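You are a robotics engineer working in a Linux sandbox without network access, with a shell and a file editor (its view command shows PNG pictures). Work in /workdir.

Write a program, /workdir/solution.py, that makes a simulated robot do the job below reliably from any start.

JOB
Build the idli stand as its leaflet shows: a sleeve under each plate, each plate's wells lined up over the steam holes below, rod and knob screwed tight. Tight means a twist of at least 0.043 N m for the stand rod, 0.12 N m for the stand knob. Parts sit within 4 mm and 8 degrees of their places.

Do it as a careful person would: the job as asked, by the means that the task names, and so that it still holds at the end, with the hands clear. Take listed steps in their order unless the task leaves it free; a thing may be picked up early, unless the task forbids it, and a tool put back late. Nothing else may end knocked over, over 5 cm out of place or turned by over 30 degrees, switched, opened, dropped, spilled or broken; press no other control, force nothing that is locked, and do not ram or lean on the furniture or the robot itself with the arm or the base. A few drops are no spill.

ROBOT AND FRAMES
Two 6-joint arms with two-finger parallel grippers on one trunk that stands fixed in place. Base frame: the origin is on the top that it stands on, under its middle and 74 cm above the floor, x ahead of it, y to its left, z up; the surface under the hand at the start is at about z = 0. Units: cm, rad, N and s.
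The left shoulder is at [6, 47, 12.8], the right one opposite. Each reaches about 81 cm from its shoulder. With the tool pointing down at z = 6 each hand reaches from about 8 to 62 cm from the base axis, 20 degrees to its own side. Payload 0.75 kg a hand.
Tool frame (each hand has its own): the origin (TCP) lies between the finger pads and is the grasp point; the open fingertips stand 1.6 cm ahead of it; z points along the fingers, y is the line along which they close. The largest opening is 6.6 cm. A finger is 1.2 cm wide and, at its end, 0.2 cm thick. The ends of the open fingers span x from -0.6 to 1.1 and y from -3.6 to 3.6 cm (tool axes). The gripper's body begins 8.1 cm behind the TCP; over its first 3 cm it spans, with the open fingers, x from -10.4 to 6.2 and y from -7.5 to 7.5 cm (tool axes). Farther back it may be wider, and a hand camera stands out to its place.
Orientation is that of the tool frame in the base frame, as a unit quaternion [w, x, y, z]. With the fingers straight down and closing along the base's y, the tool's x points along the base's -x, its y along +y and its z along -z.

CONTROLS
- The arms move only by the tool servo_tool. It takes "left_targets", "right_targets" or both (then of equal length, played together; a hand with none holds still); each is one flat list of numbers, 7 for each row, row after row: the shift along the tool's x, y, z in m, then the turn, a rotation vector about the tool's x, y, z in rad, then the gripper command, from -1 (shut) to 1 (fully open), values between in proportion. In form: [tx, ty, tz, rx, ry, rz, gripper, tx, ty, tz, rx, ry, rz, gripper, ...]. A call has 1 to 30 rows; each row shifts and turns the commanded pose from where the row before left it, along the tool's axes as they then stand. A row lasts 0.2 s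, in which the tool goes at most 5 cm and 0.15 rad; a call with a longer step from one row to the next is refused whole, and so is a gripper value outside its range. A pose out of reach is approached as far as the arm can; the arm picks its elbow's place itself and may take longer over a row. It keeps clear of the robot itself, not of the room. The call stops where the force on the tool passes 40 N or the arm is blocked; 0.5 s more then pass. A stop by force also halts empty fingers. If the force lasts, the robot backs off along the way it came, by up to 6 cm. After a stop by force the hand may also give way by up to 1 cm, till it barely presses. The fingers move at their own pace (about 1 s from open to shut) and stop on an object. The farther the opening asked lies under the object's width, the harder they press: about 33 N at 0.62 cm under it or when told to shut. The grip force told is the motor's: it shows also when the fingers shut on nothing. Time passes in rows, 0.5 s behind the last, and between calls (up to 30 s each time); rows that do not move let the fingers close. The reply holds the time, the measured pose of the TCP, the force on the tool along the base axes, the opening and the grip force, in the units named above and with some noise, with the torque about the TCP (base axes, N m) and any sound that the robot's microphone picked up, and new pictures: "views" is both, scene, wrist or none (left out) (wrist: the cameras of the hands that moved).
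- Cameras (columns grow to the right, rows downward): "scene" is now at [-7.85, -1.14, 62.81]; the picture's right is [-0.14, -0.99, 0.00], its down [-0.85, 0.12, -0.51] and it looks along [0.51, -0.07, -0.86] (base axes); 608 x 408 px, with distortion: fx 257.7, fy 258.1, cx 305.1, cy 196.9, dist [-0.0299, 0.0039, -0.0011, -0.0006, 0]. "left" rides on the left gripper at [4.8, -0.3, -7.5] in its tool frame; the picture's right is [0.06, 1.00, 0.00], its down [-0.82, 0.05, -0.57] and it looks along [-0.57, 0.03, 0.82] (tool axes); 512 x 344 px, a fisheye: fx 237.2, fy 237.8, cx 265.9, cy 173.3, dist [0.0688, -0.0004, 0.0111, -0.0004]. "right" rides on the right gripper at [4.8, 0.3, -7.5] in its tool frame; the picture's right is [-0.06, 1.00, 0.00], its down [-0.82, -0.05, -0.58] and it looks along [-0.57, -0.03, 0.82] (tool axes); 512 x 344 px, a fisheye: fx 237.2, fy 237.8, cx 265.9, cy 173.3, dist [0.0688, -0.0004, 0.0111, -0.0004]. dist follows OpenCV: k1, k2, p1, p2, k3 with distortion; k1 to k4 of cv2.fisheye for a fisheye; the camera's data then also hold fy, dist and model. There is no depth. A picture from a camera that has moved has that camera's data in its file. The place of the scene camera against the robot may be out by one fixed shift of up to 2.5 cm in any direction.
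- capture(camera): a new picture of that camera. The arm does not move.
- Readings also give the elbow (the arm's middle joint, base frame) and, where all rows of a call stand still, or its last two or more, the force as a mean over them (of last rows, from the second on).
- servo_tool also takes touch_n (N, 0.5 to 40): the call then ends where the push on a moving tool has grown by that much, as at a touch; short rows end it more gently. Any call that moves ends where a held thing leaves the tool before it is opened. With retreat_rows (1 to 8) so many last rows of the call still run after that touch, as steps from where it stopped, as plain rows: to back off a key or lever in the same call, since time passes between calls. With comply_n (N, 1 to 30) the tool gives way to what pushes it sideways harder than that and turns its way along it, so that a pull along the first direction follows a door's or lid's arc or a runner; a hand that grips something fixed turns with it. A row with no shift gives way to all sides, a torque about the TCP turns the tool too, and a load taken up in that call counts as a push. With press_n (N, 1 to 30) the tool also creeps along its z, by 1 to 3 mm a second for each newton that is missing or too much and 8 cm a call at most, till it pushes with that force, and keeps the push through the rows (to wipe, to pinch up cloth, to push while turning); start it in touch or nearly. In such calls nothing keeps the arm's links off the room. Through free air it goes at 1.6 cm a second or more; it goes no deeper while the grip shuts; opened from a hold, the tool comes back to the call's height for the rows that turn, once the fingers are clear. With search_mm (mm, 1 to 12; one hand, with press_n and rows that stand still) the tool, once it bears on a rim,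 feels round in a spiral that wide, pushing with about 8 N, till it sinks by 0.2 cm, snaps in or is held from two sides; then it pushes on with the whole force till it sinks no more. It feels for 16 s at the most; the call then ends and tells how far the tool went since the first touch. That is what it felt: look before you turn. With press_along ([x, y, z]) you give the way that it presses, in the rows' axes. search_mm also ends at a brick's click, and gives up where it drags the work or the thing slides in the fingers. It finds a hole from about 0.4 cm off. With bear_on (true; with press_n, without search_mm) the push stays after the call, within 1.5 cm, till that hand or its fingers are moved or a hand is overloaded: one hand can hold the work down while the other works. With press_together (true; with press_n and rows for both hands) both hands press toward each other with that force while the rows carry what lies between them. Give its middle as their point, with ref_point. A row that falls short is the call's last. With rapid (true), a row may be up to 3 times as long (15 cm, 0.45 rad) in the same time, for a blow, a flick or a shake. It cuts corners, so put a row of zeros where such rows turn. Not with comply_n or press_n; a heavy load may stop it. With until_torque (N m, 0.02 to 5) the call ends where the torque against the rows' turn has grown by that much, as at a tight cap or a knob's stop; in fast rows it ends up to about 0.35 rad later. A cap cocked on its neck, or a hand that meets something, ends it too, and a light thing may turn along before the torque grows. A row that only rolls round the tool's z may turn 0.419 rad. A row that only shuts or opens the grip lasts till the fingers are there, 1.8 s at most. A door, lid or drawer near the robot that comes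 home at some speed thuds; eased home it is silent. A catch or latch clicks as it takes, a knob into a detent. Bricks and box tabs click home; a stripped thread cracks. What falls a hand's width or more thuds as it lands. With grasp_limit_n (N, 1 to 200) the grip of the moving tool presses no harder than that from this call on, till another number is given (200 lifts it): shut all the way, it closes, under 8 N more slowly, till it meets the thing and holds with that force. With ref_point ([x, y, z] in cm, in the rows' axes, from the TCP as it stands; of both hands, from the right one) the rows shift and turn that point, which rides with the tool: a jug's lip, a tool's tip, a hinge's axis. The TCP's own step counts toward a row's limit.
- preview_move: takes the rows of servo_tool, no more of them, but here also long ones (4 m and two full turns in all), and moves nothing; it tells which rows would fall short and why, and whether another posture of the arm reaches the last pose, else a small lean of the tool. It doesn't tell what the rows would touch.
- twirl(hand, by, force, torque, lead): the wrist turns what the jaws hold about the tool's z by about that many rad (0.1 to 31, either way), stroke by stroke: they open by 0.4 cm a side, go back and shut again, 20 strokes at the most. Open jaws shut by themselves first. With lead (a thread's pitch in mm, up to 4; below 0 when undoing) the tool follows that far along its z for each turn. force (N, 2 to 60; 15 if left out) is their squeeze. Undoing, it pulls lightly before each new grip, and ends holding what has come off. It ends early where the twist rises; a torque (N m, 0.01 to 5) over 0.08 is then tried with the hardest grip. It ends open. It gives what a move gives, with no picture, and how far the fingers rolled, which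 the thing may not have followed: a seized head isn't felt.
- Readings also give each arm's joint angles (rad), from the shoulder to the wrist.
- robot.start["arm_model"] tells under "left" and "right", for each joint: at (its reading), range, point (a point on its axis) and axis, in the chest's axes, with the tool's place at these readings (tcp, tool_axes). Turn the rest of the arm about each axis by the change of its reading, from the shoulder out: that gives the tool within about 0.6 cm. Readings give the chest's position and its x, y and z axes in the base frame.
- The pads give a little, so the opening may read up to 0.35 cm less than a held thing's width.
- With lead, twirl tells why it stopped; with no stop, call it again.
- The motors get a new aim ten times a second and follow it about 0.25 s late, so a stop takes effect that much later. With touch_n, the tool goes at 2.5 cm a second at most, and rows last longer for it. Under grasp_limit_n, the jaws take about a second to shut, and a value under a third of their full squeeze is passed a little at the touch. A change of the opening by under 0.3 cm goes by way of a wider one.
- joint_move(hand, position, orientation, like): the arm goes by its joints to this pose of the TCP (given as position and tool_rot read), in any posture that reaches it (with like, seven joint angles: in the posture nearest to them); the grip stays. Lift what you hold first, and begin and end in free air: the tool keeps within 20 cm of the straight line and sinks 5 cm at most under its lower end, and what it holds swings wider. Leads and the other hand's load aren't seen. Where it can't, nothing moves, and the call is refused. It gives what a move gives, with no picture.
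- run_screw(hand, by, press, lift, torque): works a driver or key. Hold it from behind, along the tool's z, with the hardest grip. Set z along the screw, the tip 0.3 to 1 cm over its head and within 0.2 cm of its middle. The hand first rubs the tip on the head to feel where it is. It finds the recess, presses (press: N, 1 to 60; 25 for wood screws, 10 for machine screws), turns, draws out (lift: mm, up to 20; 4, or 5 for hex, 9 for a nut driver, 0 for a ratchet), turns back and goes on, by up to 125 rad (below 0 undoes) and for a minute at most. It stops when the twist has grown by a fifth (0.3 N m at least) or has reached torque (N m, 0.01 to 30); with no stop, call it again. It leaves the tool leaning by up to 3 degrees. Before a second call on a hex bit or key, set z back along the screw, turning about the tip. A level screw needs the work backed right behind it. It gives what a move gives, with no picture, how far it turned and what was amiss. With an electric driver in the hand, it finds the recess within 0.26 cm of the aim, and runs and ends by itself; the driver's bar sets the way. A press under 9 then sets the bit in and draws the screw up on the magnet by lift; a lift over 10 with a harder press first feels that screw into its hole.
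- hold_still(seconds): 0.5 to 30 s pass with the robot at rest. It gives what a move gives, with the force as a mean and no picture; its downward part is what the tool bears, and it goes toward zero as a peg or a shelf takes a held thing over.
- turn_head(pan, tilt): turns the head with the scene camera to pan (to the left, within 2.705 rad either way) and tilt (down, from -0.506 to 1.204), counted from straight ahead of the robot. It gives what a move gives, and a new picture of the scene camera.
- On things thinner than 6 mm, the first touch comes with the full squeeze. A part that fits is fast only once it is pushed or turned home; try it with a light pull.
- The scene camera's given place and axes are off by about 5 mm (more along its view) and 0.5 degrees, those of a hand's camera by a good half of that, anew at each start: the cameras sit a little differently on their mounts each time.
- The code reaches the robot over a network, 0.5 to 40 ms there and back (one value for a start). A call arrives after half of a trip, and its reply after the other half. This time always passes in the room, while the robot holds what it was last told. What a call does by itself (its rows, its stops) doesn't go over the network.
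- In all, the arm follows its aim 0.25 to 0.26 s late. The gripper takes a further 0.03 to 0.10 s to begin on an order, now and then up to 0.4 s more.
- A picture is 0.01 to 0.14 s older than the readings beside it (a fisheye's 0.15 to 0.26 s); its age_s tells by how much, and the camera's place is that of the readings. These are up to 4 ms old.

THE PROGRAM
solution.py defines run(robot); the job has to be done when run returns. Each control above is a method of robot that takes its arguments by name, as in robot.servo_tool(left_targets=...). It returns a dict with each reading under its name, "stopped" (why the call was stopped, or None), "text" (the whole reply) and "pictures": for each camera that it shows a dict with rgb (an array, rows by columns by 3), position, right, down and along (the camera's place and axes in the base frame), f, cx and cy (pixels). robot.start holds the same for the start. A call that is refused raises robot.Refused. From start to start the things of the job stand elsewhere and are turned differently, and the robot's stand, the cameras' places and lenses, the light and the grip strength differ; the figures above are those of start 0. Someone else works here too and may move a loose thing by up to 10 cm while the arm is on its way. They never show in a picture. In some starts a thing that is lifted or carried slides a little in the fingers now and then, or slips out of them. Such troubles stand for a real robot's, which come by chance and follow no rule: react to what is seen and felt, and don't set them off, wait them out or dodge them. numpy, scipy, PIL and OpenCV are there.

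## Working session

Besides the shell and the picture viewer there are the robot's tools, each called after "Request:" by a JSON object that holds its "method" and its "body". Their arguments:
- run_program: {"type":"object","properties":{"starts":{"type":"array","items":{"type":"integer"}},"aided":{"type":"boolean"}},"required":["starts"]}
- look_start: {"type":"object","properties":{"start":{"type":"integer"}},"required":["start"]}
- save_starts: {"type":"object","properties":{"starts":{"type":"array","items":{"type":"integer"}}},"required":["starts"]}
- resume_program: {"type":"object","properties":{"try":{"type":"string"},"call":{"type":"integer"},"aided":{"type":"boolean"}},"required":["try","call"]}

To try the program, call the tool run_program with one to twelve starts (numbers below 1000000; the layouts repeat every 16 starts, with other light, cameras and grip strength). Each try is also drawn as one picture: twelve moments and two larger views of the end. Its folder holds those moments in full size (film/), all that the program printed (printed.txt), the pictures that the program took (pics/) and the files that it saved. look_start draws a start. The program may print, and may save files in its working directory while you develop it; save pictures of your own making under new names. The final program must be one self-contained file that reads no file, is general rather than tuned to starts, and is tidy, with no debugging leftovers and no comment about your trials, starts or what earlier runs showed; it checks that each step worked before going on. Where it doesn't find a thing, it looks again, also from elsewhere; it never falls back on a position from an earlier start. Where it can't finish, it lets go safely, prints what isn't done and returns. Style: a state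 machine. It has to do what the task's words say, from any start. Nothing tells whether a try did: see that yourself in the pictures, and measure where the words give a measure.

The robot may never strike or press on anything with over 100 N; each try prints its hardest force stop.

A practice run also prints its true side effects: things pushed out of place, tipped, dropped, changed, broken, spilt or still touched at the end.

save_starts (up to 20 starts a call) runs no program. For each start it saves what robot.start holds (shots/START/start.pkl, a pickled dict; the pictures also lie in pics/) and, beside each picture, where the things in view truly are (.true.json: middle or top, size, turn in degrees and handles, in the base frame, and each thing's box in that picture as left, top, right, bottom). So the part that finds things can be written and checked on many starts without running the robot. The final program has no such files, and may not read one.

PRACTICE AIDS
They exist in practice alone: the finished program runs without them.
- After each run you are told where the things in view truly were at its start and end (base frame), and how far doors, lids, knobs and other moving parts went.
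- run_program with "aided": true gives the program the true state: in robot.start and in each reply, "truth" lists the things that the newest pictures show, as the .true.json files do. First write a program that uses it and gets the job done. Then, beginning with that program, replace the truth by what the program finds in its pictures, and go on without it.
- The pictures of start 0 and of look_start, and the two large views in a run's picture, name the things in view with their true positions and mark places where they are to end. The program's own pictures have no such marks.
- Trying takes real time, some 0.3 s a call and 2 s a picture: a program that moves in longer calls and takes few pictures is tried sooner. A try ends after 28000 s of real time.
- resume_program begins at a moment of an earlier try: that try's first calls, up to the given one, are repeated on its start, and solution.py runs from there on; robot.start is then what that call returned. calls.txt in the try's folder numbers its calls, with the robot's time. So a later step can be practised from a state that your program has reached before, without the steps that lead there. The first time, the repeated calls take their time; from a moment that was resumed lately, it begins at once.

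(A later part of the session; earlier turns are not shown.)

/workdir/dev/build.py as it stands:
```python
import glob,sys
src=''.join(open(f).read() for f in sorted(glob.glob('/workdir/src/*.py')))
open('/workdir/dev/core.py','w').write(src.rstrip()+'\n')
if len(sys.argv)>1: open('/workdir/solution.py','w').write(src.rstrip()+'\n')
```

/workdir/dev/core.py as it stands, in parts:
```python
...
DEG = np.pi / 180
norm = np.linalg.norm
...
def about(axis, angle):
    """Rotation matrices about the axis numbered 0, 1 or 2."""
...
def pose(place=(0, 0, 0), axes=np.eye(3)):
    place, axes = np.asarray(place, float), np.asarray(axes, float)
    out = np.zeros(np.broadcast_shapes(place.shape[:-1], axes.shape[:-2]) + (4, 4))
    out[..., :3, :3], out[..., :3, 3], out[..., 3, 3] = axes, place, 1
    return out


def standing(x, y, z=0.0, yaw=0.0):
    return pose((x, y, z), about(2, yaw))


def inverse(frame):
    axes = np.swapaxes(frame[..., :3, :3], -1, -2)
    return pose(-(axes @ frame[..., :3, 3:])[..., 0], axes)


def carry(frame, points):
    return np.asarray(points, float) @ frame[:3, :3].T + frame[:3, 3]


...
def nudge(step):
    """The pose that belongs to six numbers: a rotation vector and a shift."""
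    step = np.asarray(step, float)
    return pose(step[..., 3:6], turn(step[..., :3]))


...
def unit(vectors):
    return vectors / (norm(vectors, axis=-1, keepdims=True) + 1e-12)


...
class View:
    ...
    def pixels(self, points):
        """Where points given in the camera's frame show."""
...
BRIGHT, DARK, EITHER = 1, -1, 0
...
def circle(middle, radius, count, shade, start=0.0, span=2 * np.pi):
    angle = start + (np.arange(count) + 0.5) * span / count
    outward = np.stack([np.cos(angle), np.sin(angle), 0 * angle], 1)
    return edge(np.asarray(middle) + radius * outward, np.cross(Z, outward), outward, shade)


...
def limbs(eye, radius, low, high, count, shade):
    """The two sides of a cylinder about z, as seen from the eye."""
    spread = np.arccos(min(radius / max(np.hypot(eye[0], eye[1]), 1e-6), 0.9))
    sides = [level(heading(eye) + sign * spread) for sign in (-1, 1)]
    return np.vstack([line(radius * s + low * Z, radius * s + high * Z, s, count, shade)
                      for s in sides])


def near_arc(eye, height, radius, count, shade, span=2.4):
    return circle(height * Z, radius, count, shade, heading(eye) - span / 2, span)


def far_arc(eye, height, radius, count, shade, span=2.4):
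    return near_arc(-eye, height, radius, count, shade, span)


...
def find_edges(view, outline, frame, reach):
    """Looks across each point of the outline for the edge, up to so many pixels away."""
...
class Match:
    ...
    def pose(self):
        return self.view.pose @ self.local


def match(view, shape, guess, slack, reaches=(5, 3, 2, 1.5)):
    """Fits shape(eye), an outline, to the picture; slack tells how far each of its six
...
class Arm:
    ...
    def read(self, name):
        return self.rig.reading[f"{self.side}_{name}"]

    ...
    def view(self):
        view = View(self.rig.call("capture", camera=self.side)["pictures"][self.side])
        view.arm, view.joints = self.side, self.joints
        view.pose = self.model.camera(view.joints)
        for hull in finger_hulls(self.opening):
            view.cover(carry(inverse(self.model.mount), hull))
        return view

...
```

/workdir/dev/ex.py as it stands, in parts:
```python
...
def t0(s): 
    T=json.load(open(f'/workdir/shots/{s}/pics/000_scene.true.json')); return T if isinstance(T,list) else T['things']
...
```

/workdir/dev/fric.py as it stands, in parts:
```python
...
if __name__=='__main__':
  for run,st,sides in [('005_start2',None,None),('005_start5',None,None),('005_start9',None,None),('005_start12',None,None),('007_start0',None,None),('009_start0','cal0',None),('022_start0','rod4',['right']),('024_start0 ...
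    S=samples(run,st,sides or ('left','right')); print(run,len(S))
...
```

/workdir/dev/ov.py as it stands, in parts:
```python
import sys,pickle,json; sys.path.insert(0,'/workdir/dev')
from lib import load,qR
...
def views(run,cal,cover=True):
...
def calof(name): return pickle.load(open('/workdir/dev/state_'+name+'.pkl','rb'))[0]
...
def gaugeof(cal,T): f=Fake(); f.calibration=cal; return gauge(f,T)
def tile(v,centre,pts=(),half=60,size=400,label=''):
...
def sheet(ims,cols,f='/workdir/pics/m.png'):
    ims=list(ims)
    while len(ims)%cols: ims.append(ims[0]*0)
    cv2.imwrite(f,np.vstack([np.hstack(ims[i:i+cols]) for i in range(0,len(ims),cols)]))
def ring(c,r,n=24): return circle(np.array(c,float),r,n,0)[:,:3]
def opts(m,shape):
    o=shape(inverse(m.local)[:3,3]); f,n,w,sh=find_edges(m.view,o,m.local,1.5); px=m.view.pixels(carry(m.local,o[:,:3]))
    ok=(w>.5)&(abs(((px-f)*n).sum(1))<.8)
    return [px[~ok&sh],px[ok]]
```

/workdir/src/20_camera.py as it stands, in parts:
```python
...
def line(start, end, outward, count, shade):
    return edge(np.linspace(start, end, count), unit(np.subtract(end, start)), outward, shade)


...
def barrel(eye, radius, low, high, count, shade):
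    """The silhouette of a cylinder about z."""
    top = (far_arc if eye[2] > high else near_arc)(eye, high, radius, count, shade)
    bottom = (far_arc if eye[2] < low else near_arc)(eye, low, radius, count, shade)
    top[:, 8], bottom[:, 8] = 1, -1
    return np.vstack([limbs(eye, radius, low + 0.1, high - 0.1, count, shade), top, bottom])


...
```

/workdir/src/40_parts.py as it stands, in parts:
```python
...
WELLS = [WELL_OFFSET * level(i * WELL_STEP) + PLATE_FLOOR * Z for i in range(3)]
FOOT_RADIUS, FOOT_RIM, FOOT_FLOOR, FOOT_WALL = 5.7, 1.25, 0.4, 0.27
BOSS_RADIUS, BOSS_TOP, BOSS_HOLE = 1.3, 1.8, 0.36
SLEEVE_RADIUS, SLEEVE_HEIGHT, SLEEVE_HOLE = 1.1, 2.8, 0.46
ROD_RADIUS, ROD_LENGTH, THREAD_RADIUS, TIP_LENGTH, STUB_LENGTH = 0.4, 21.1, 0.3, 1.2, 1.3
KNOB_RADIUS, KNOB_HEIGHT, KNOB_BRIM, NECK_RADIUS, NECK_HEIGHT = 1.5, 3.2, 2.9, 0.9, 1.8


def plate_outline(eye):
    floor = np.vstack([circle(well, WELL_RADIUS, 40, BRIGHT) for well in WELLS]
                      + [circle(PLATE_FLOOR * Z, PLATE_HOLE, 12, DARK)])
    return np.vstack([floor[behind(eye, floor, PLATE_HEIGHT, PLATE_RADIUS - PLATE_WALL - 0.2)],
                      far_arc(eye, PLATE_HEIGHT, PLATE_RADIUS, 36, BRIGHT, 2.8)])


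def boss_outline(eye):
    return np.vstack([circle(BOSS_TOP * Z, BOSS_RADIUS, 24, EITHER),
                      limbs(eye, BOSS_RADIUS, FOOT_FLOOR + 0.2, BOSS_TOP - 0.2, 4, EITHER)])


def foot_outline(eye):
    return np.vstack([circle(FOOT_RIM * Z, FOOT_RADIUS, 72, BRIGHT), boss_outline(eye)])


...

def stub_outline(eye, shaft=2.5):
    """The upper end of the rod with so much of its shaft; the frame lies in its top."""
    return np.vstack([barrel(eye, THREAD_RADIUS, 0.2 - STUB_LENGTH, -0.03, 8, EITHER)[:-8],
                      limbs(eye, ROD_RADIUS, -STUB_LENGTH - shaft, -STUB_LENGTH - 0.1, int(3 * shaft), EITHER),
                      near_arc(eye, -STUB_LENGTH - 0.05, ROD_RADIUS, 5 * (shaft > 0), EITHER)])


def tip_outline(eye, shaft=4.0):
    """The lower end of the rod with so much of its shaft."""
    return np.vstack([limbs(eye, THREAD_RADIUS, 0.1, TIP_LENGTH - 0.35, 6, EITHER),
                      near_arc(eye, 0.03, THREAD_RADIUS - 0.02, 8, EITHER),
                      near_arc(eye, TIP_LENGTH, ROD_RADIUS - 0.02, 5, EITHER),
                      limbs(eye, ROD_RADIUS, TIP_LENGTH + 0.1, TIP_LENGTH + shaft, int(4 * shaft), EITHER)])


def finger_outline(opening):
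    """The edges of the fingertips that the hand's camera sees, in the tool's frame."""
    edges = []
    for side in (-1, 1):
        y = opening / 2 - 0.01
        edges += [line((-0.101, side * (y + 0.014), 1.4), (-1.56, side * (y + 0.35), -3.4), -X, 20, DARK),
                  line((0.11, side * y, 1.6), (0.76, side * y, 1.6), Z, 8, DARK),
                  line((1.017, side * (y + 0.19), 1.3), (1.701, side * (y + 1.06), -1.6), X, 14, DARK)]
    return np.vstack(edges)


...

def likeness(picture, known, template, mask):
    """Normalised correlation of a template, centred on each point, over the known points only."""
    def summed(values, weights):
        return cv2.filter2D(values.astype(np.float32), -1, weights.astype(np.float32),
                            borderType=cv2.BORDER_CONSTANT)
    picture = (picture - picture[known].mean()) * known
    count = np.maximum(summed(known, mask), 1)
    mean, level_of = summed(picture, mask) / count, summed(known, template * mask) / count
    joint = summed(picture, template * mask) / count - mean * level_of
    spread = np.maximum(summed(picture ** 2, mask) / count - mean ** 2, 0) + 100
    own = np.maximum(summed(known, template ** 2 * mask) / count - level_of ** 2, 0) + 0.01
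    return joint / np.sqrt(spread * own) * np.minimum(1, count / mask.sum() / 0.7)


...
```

View /workdir/pics/m.png

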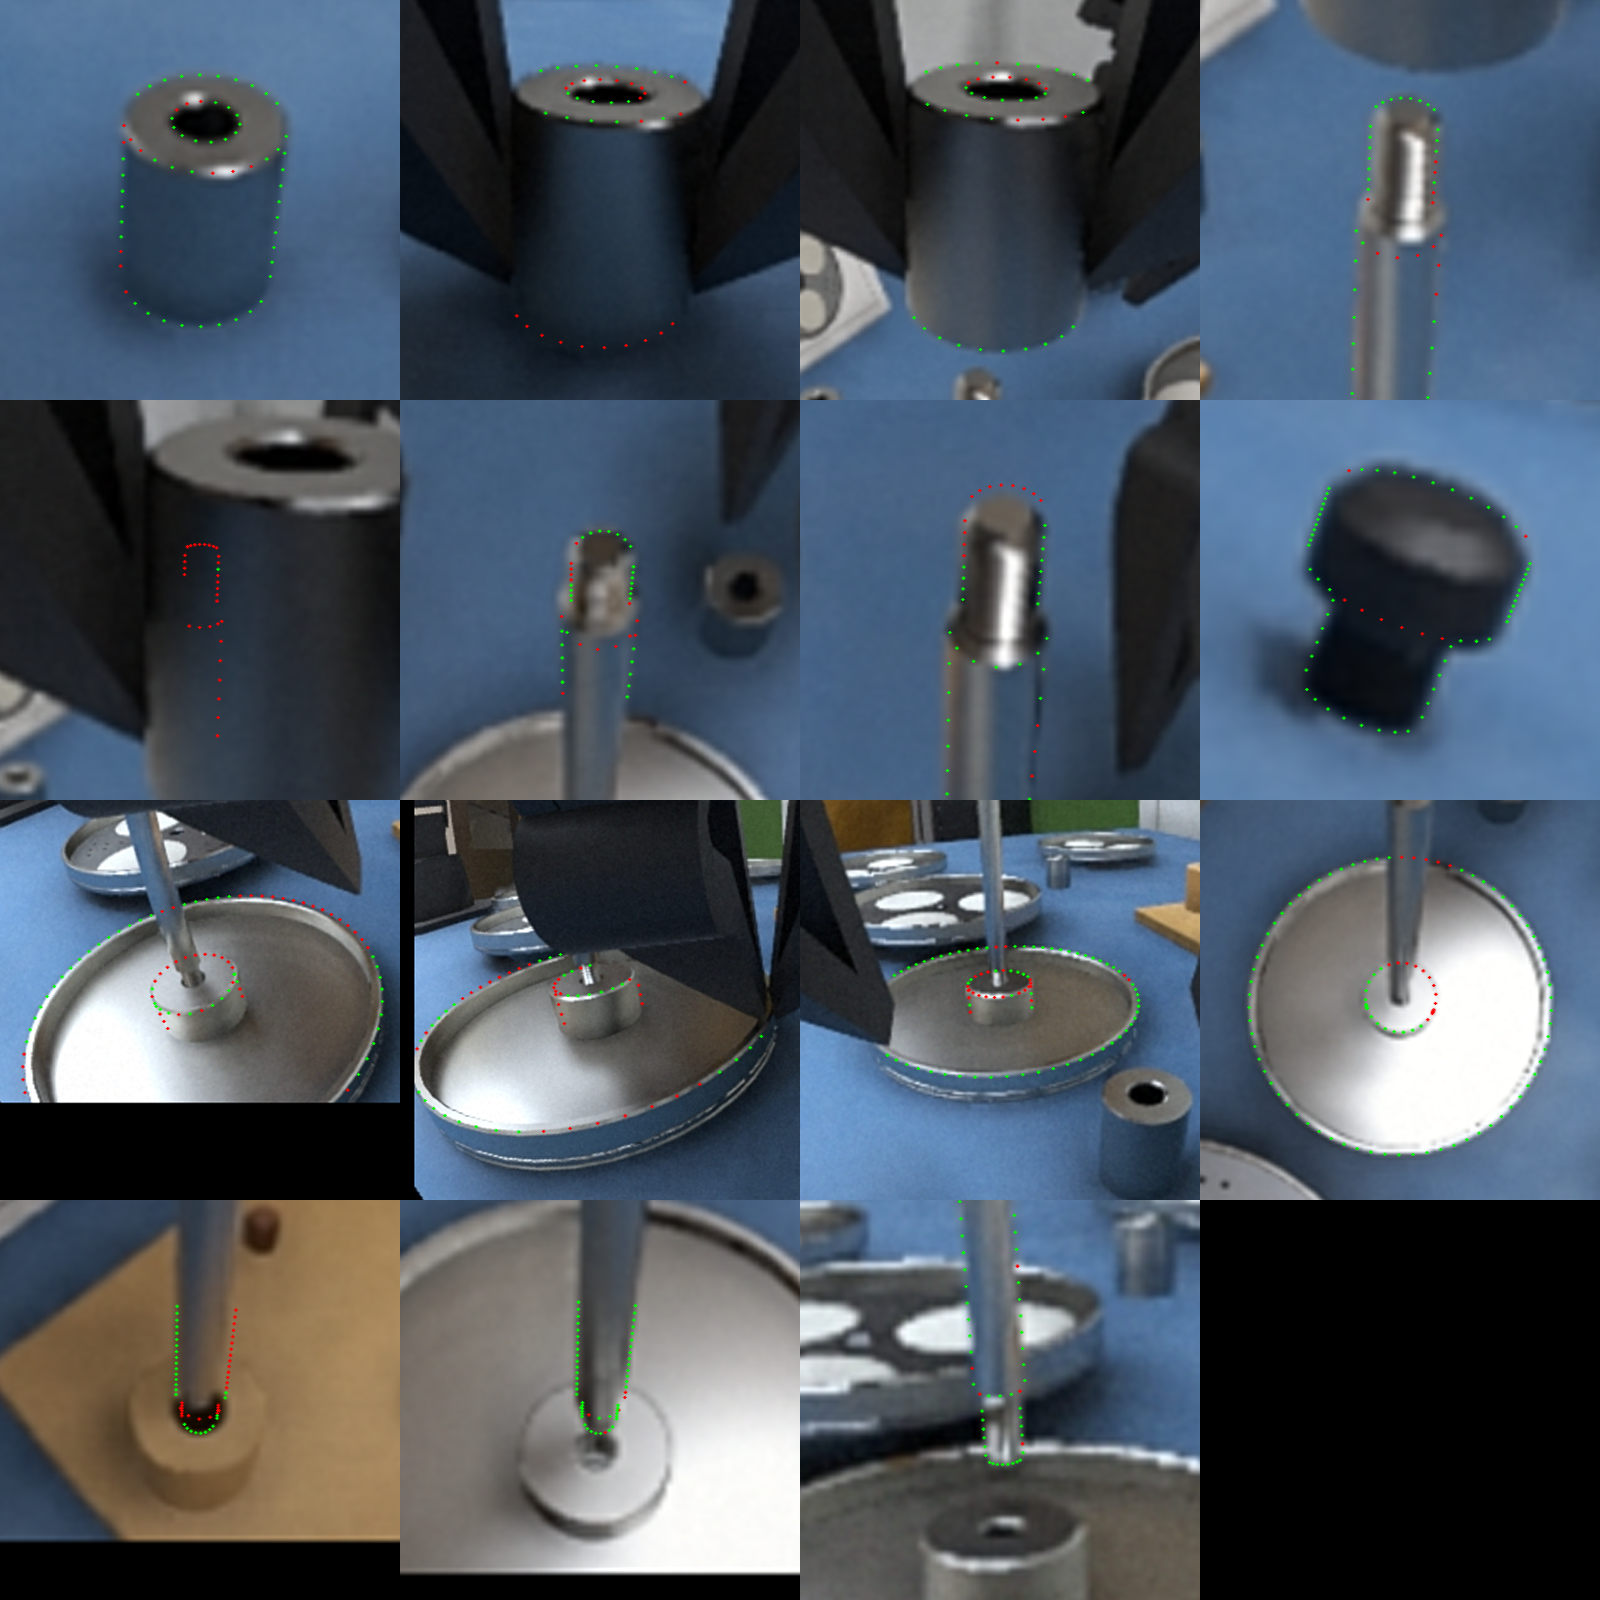

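```bash
cd /workdir && cat > dev/dims.py <<'E'
import sys; sys.path.insert(0,'/workdir/dev')
from ov import *
import core
def fitdims(items,make,x0,names,sl=(.004,.004,.004,.5,.5,.5),show=True):
    "items: (view, guess); make(x)->shape"
    x=np.array(x0,float); ms=[match(v,make(x),g,sl,(4,3,2,1.5)) for v,g in items]
    for it in range(6):
        D=[]
        for m in ms:
            eye=inverse(m.local)[:3,3]; o=make(x)(eye); f,n,w,sh=find_edges(m.view,o,m.local,2.5 if it<3 else 1.5); D.append((m,eye,f,n,w,len(o)))
        def res(p):
            out=[]
            for k,(m,eye,f,n,w,N) in enumerate(D):
                o=make(p[:len(x)])(eye)
                if len(o)!=N: o=make(x)(eye)
                t=p[len(x)+5*k:][:5]; px=m.view.pixels(carry(m.local@nudge([t[3],t[4],0,*t[:3]]),o[:,:3]))
                out+= [((px-f)*n).sum(1)*w,t[:3]/3,t[3:]/.02]
            return np.concatenate(out+[(p[:len(x)]-x0)/.5])
        r=least_squares(res,np.r_[x,np.zeros(5*len(ms))],loss='cauchy',f_scale=.5); x=r.x[:len(x)]
        for k,m in enumerate(ms): t=r.x[len(x)+5*k:][:5]; m.local=m.local@nudge([t[3],t[4],0,*t[:3]])
    sd=np.sqrt(np.diag(np.linalg.inv(r.jac.T@r.jac)))[:len(x)]*.4
    print({n:(round(a,3),round(b,3)) for n,a,b in zip(names,x,sd)})
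    return x,ms
E
cat > /tmp/a.py <<'E'
import sys; sys.path.insert(0,'/workdir/dev')
from dims import *
cal=calof('rod3'); G=gaugeof(cal,t0(0))
V=views('022_start0',cal); W=views('018_start0',cal); U=views('019_start0',cal); Q=views('024_start0',cal); R=views('009_start0',cal)
ims=[]
def rep2(items,ms,shape,half,zc):
    for (v,g),m in zip(items,ms): print('  ',v.arm,(m.pose[:3,3]-g[:3,3]),'range',round(norm(v.eye-m.pose[:3,3])-norm(v.eye-g[:3,3]),2)); ims.append(tile(v,carry(m.pose,[0,0,zc]),opts(m,shape),half=half))
S=lambda *p:G@standing(*p)
it=[(V[0][1],S(17.9,7.9,0)),(V[0][1],S(13.7,6.1,0)),(V[3][1],S(29.9,7.3,22.8)),(V[5][1],S(30,7.4,9.9)),(W[0][1],S(30.9,-3.2,0))]
mk=lambda x:lambda e:np.vstack([limbs(e,x[0],.3,2.5,10,0),near_arc(e,0.03,x[0]-.02,12,0),far_arc(e,2.8,x[1],14,0,2.8),near_arc(e,2.8-x[3],x[1],12,0),circle(2.8*Z,x[2],16,DARK)])
x,ms=fitdims(it,mk,[1.09,1.08,.46,0.03],['r','rtop','hole','drop']); rep2(it,ms,mk(x),55,1.4)
it=[(U[0][1],S(29.9,6.5,0)),(U[1][1],S(30.4,7.3,0)),(W[0][1],S(29.8,6.7,0)),(W[4][1],S(29.9,6.5,0)),(V[6][1],S(30,7.5,0)),(R[-1][1],S(29.8,6.6,0)),(R[-2][1],S(29.8,6.6,0))]
mk=lambda x:lambda e:np.vstack([circle(x[1]*Z,x[0],72,BRIGHT),circle(1.8*Z,x[2],24,0),limbs(e,x[2],.6,1.6,5,0),near_arc(e,0.02,5.8,20,0),near_arc(e,x[3],x[2],10,0)])
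x,ms=fitdims(it,mk,[5.62,1.25,1.26,.4],['R','rim','boss','floor']); rep2(it,ms,mk(x),120,1)
it=[(V[3][1],S(30,7.5,21.7)),(W[4][1],S(29.9,6.5,22.3)),(W[3][1],S(29.9,6.5,22.3)),(W[5][1],S(29.9,6.5,22.3))]
mk=lambda x:lambda e:np.vstack([limbs(e,x[0],-.85,-.2,8,0),far_arc(e,-.02,x[1],8,0),near_arc(e,-x[2],.4,6,0),limbs(e,.4,-4,-1.3,12,0)])
x,ms=fitdims(it,mk,[.31,.26,1.12],['r','rtop','len'],(.004,.004,.004,.1,.1,.1)); rep2(it,ms,mk(x),40,-1)
sheet(ims,4)
E
OMP_NUM_THREADS=1 timeout 500 python3 /tmp/a.py
```

```text
{'r': (np.float64(1.093), np.float64(0.008)), 'rtop': (np.float64(1.117), np.float64(0.011)), 'hole': (np.float64(0.393), np.float64(0.006)), 'drop': (np.float64(-0.007), np.float64(0.01))}
   left [ 0.11 -0.43 -0.19] range 0.45
   left [ 0.13 -0.43 -0.16] range 0.43
   left [ 0.15 -0.07  0.07] range 0.08
   left [ 0.13 -0.11  0.04] range 0.11
   right [-0.04  0.16 -0.3 ] range 0.3
{'R': (np.float64(5.835), np.float64(0.009)), 'rim': (np.float64(1.115), np.float64(0.01)), 'boss': (np.float64(1.342), np.float64(0.006)), 'floor': (np.float64(0.354), np.float64(0.014))}
   right [-0.16  0.14 -0.34] range 0.35
   right [-0.15  0.15 -0.22] range 0.24
   right [-0.07  0.34 -0.28] range 0.41
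   left [-0.15  0.11  0.16] range -0.18
   left [ 0.16 -0.13  0.02] range 0.12
   right [-0.19  0.24 -0.29] range 0.31
   left [ 0.05 -0.09 -0.1 ] range 0.13
{'r': (np.float64(0.303), np.float64(0.005)), 'rtop': (np.float64(0.222), np.float64(0.021)), 'len': (np.float64(1.257), np.float64(0.033))}
   left [ 0.23 -0.25 -0.05] range 0.3
   left [ 0.15 -0.26 -0.46] range 0.55
   left [ 0.21 -0.28 -0.04] range 0.28
   left [ 0.13 -0.15 -0.07] range 0.18
```

View /workdir/pics/m.png

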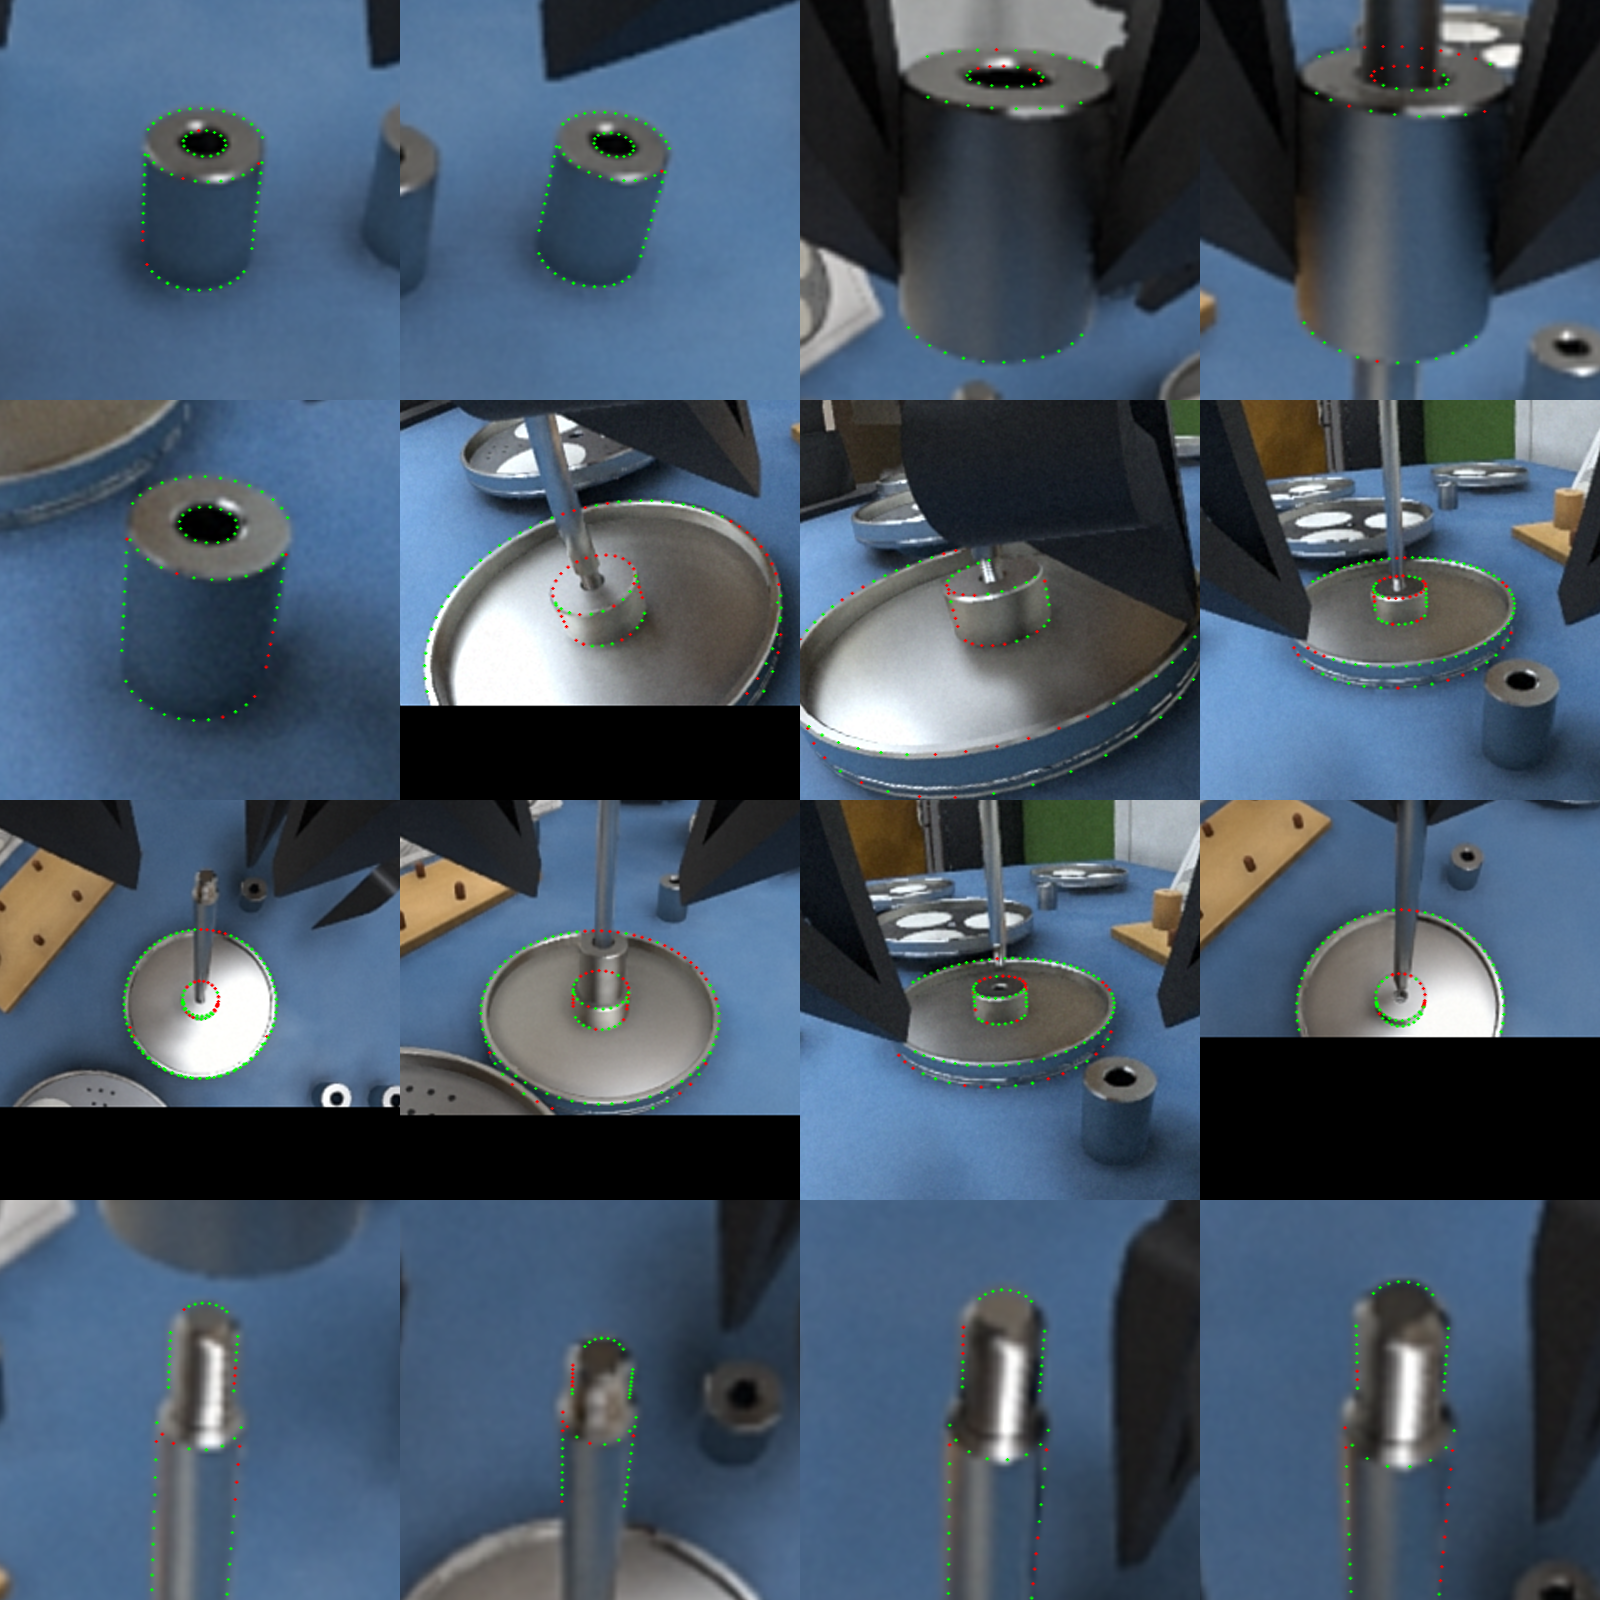

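```bash
cd /workdir
python3 - <<'E'
s=open('src/40_parts.py').read()
s=s.replace('FOOT_RADIUS, FOOT_RIM, FOOT_FLOOR, FOOT_WALL = 5.7, 1.25, 0.4, 0.27','FOOT_RADIUS, FOOT_RIM, FOOT_FLOOR, FOOT_WALL = 5.8, 1.13, 0.38, 0.3')
s=s.replace('= 1.3, 1.8, 0.36','= 1.32, 1.8, 0.36').replace('= 1.1, 2.8, 0.46','= 1.1, 2.8, 0.4').replace('0.3, 1.2, 1.3\n','0.3, 1.2, 1.2\n')
a=s.index('def boss_outline'); b=s.index('def foot_outline')
s=s[:a]+'''def boss_outline(eye):
    return np.vstack([circle(BOSS_TOP * Z, BOSS_RADIUS, 24, EITHER),
                      limbs(eye, BOSS_RADIUS, FOOT_FLOOR + 0.2, BOSS_TOP - 0.2, 4, EITHER),
                      near_arc(eye, FOOT_FLOOR, BOSS_RADIUS, 8, EITHER)])


'''+s[b:]
a=s.index('def stub_outline'); b=s.index('def tip_outline')
s=s[:a]+'''def stub_outline(eye, shaft=2.5):
    """The upper end of the rod with so much of its shaft; the frame lies in its top."""
    return np.vstack([far_arc(eye, -0.02, THREAD_RADIUS - 0.06, 8, EITHER),
                      limbs(eye, THREAD_RADIUS, -0.85, -0.15, 8, EITHER),
                      near_arc(eye, -STUB_LENGTH - 0.05, ROD_RADIUS, 5 * (shaft > 0), EITHER),
                      limbs(eye, ROD_RADIUS, -STUB_LENGTH - shaft, -STUB_LENGTH - 0.1, int(4 * shaft), EITHER)])


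'''+s[b:]
a=s.index('def likeness')
open('src/45_finding.py','w').write('\n\n# ------------------------------------------------------------------------------ finding things\n\n'+s[a:])
s=s[:a].rstrip()+'\n'
s=s.replace('''

def plate_outline(eye):''','''
BOARD, SOCKET, SOCKET_RADIUS, SOCKET_TOP = np.array([9.25, 4.2, 1.0]), np.array([-7.1, 0, 0]), 1.25, 4.0
PEGS, PEG_RADIUS, PEG_TOP = list(itertools.product((-2.5, 2.2, 6.9), (-2.35, 2.35))), 0.35, 2.4
LEAFLET_WIDTH, LEAFLET_LENGTH, LEAFLET_LEAN = 42.0, 31.5, 29 * DEG


def plate_outline(eye):''',1)
s=s.replace('''def finger_outline''','''def board_outline(eye):
    corners = [BOARD * (i, j, 1) for i, j in ((1, 1), (-1, 1), (-1, -1), (1, -1))]
    return np.vstack([line(a, b, unit((a + b) * (1, 1, 0)), int(2 * norm(b - a)), BRIGHT)
                      for a, b in zip(corners, corners[1:] + corners[:1])])


def socket_outline(eye):
    return np.vstack([barrel(eye, SOCKET_RADIUS, BOARD[2], SOCKET_TOP, 10, EITHER),
                      near_arc(eye, SOCKET_TOP, SOCKET_RADIUS, 10, BRIGHT)])


def leaflet_outline(eye):
    left, up = LEAFLET_WIDTH / 2 * Y + 0.3 * Z, 0.7 * LEAFLET_LENGTH * about(1, LEAFLET_LEAN) @ Z
    right = left * (1, -1, 1)
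    return np.vstack([line(left, right, -Z, 40, BRIGHT), line(left, left + up, Y, 20, BRIGHT),
                      line(right, right + up, -Y, 20, BRIGHT)])


def finger_outline''')
s=s.replace('3.2, 2.9, 0.9, 1.8\n\nBOARD','3.2, 2.9, 0.9, 1.8\nBOARD')
open('src/40_parts.py','w').write(s)
E
cat > /tmp/a.py <<'E'
import sys; sys.path.insert(0,'/workdir/dev')
from ov import *
cal=calof('rod3'); G=gaugeof(cal,t0(0))
V=views('022_start0',cal); Q=views('024_start0',cal); R=views('009_start0',cal)
ims=[]
for v in (V[5][1],Q[-2][1],R[0][1],V[3][1]):
    g=G@standing(46.05,7.3,0,-91*DEG); m=match(v,board_outline,g,[.01,.01,.05,.5,.5,.5],(8,5,3,2)); H=m.pose; print(carry(inverse(g),H[:3,3]),m.quality)
    P=np.vstack([ring([*p,z],PEG_RADIUS,8) for p in PEGS for z in (1,PEG_TOP)]+[ring(SOCKET+z*Z,SOCKET_RADIUS) for z in (1,4)])
    ims.append(tile(v,carry(H,[0,0,1]),opts(m,board_outline)+[carry(H,P)],half=120,size=600))
for v in (V[0][1],V[2][1]):
    P=np.vstack([ring([0,0,z],r,40) for z,r in ((0,6.),(3,6.),(10,4.5))]+[np.linspace([0,0,10],[-8,0,60],30)])
    ims.append(tile(v,[0,0,5],[P],half=120,size=600))
sheet(ims,3)
E
python3 dev/build.py; OMP_NUM_THREADS=1 timeout 500 python3 /tmp/a.py
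```

```text
[0.12 0.04 0.03] 0.8855761287707554
[-0.16 -0.19 -0.45] 0.9369629472637406
[ 0.16  0.09 -0.15] 0.9737566462746695
[0.13 0.04 0.07] 0.9654220228863729
```

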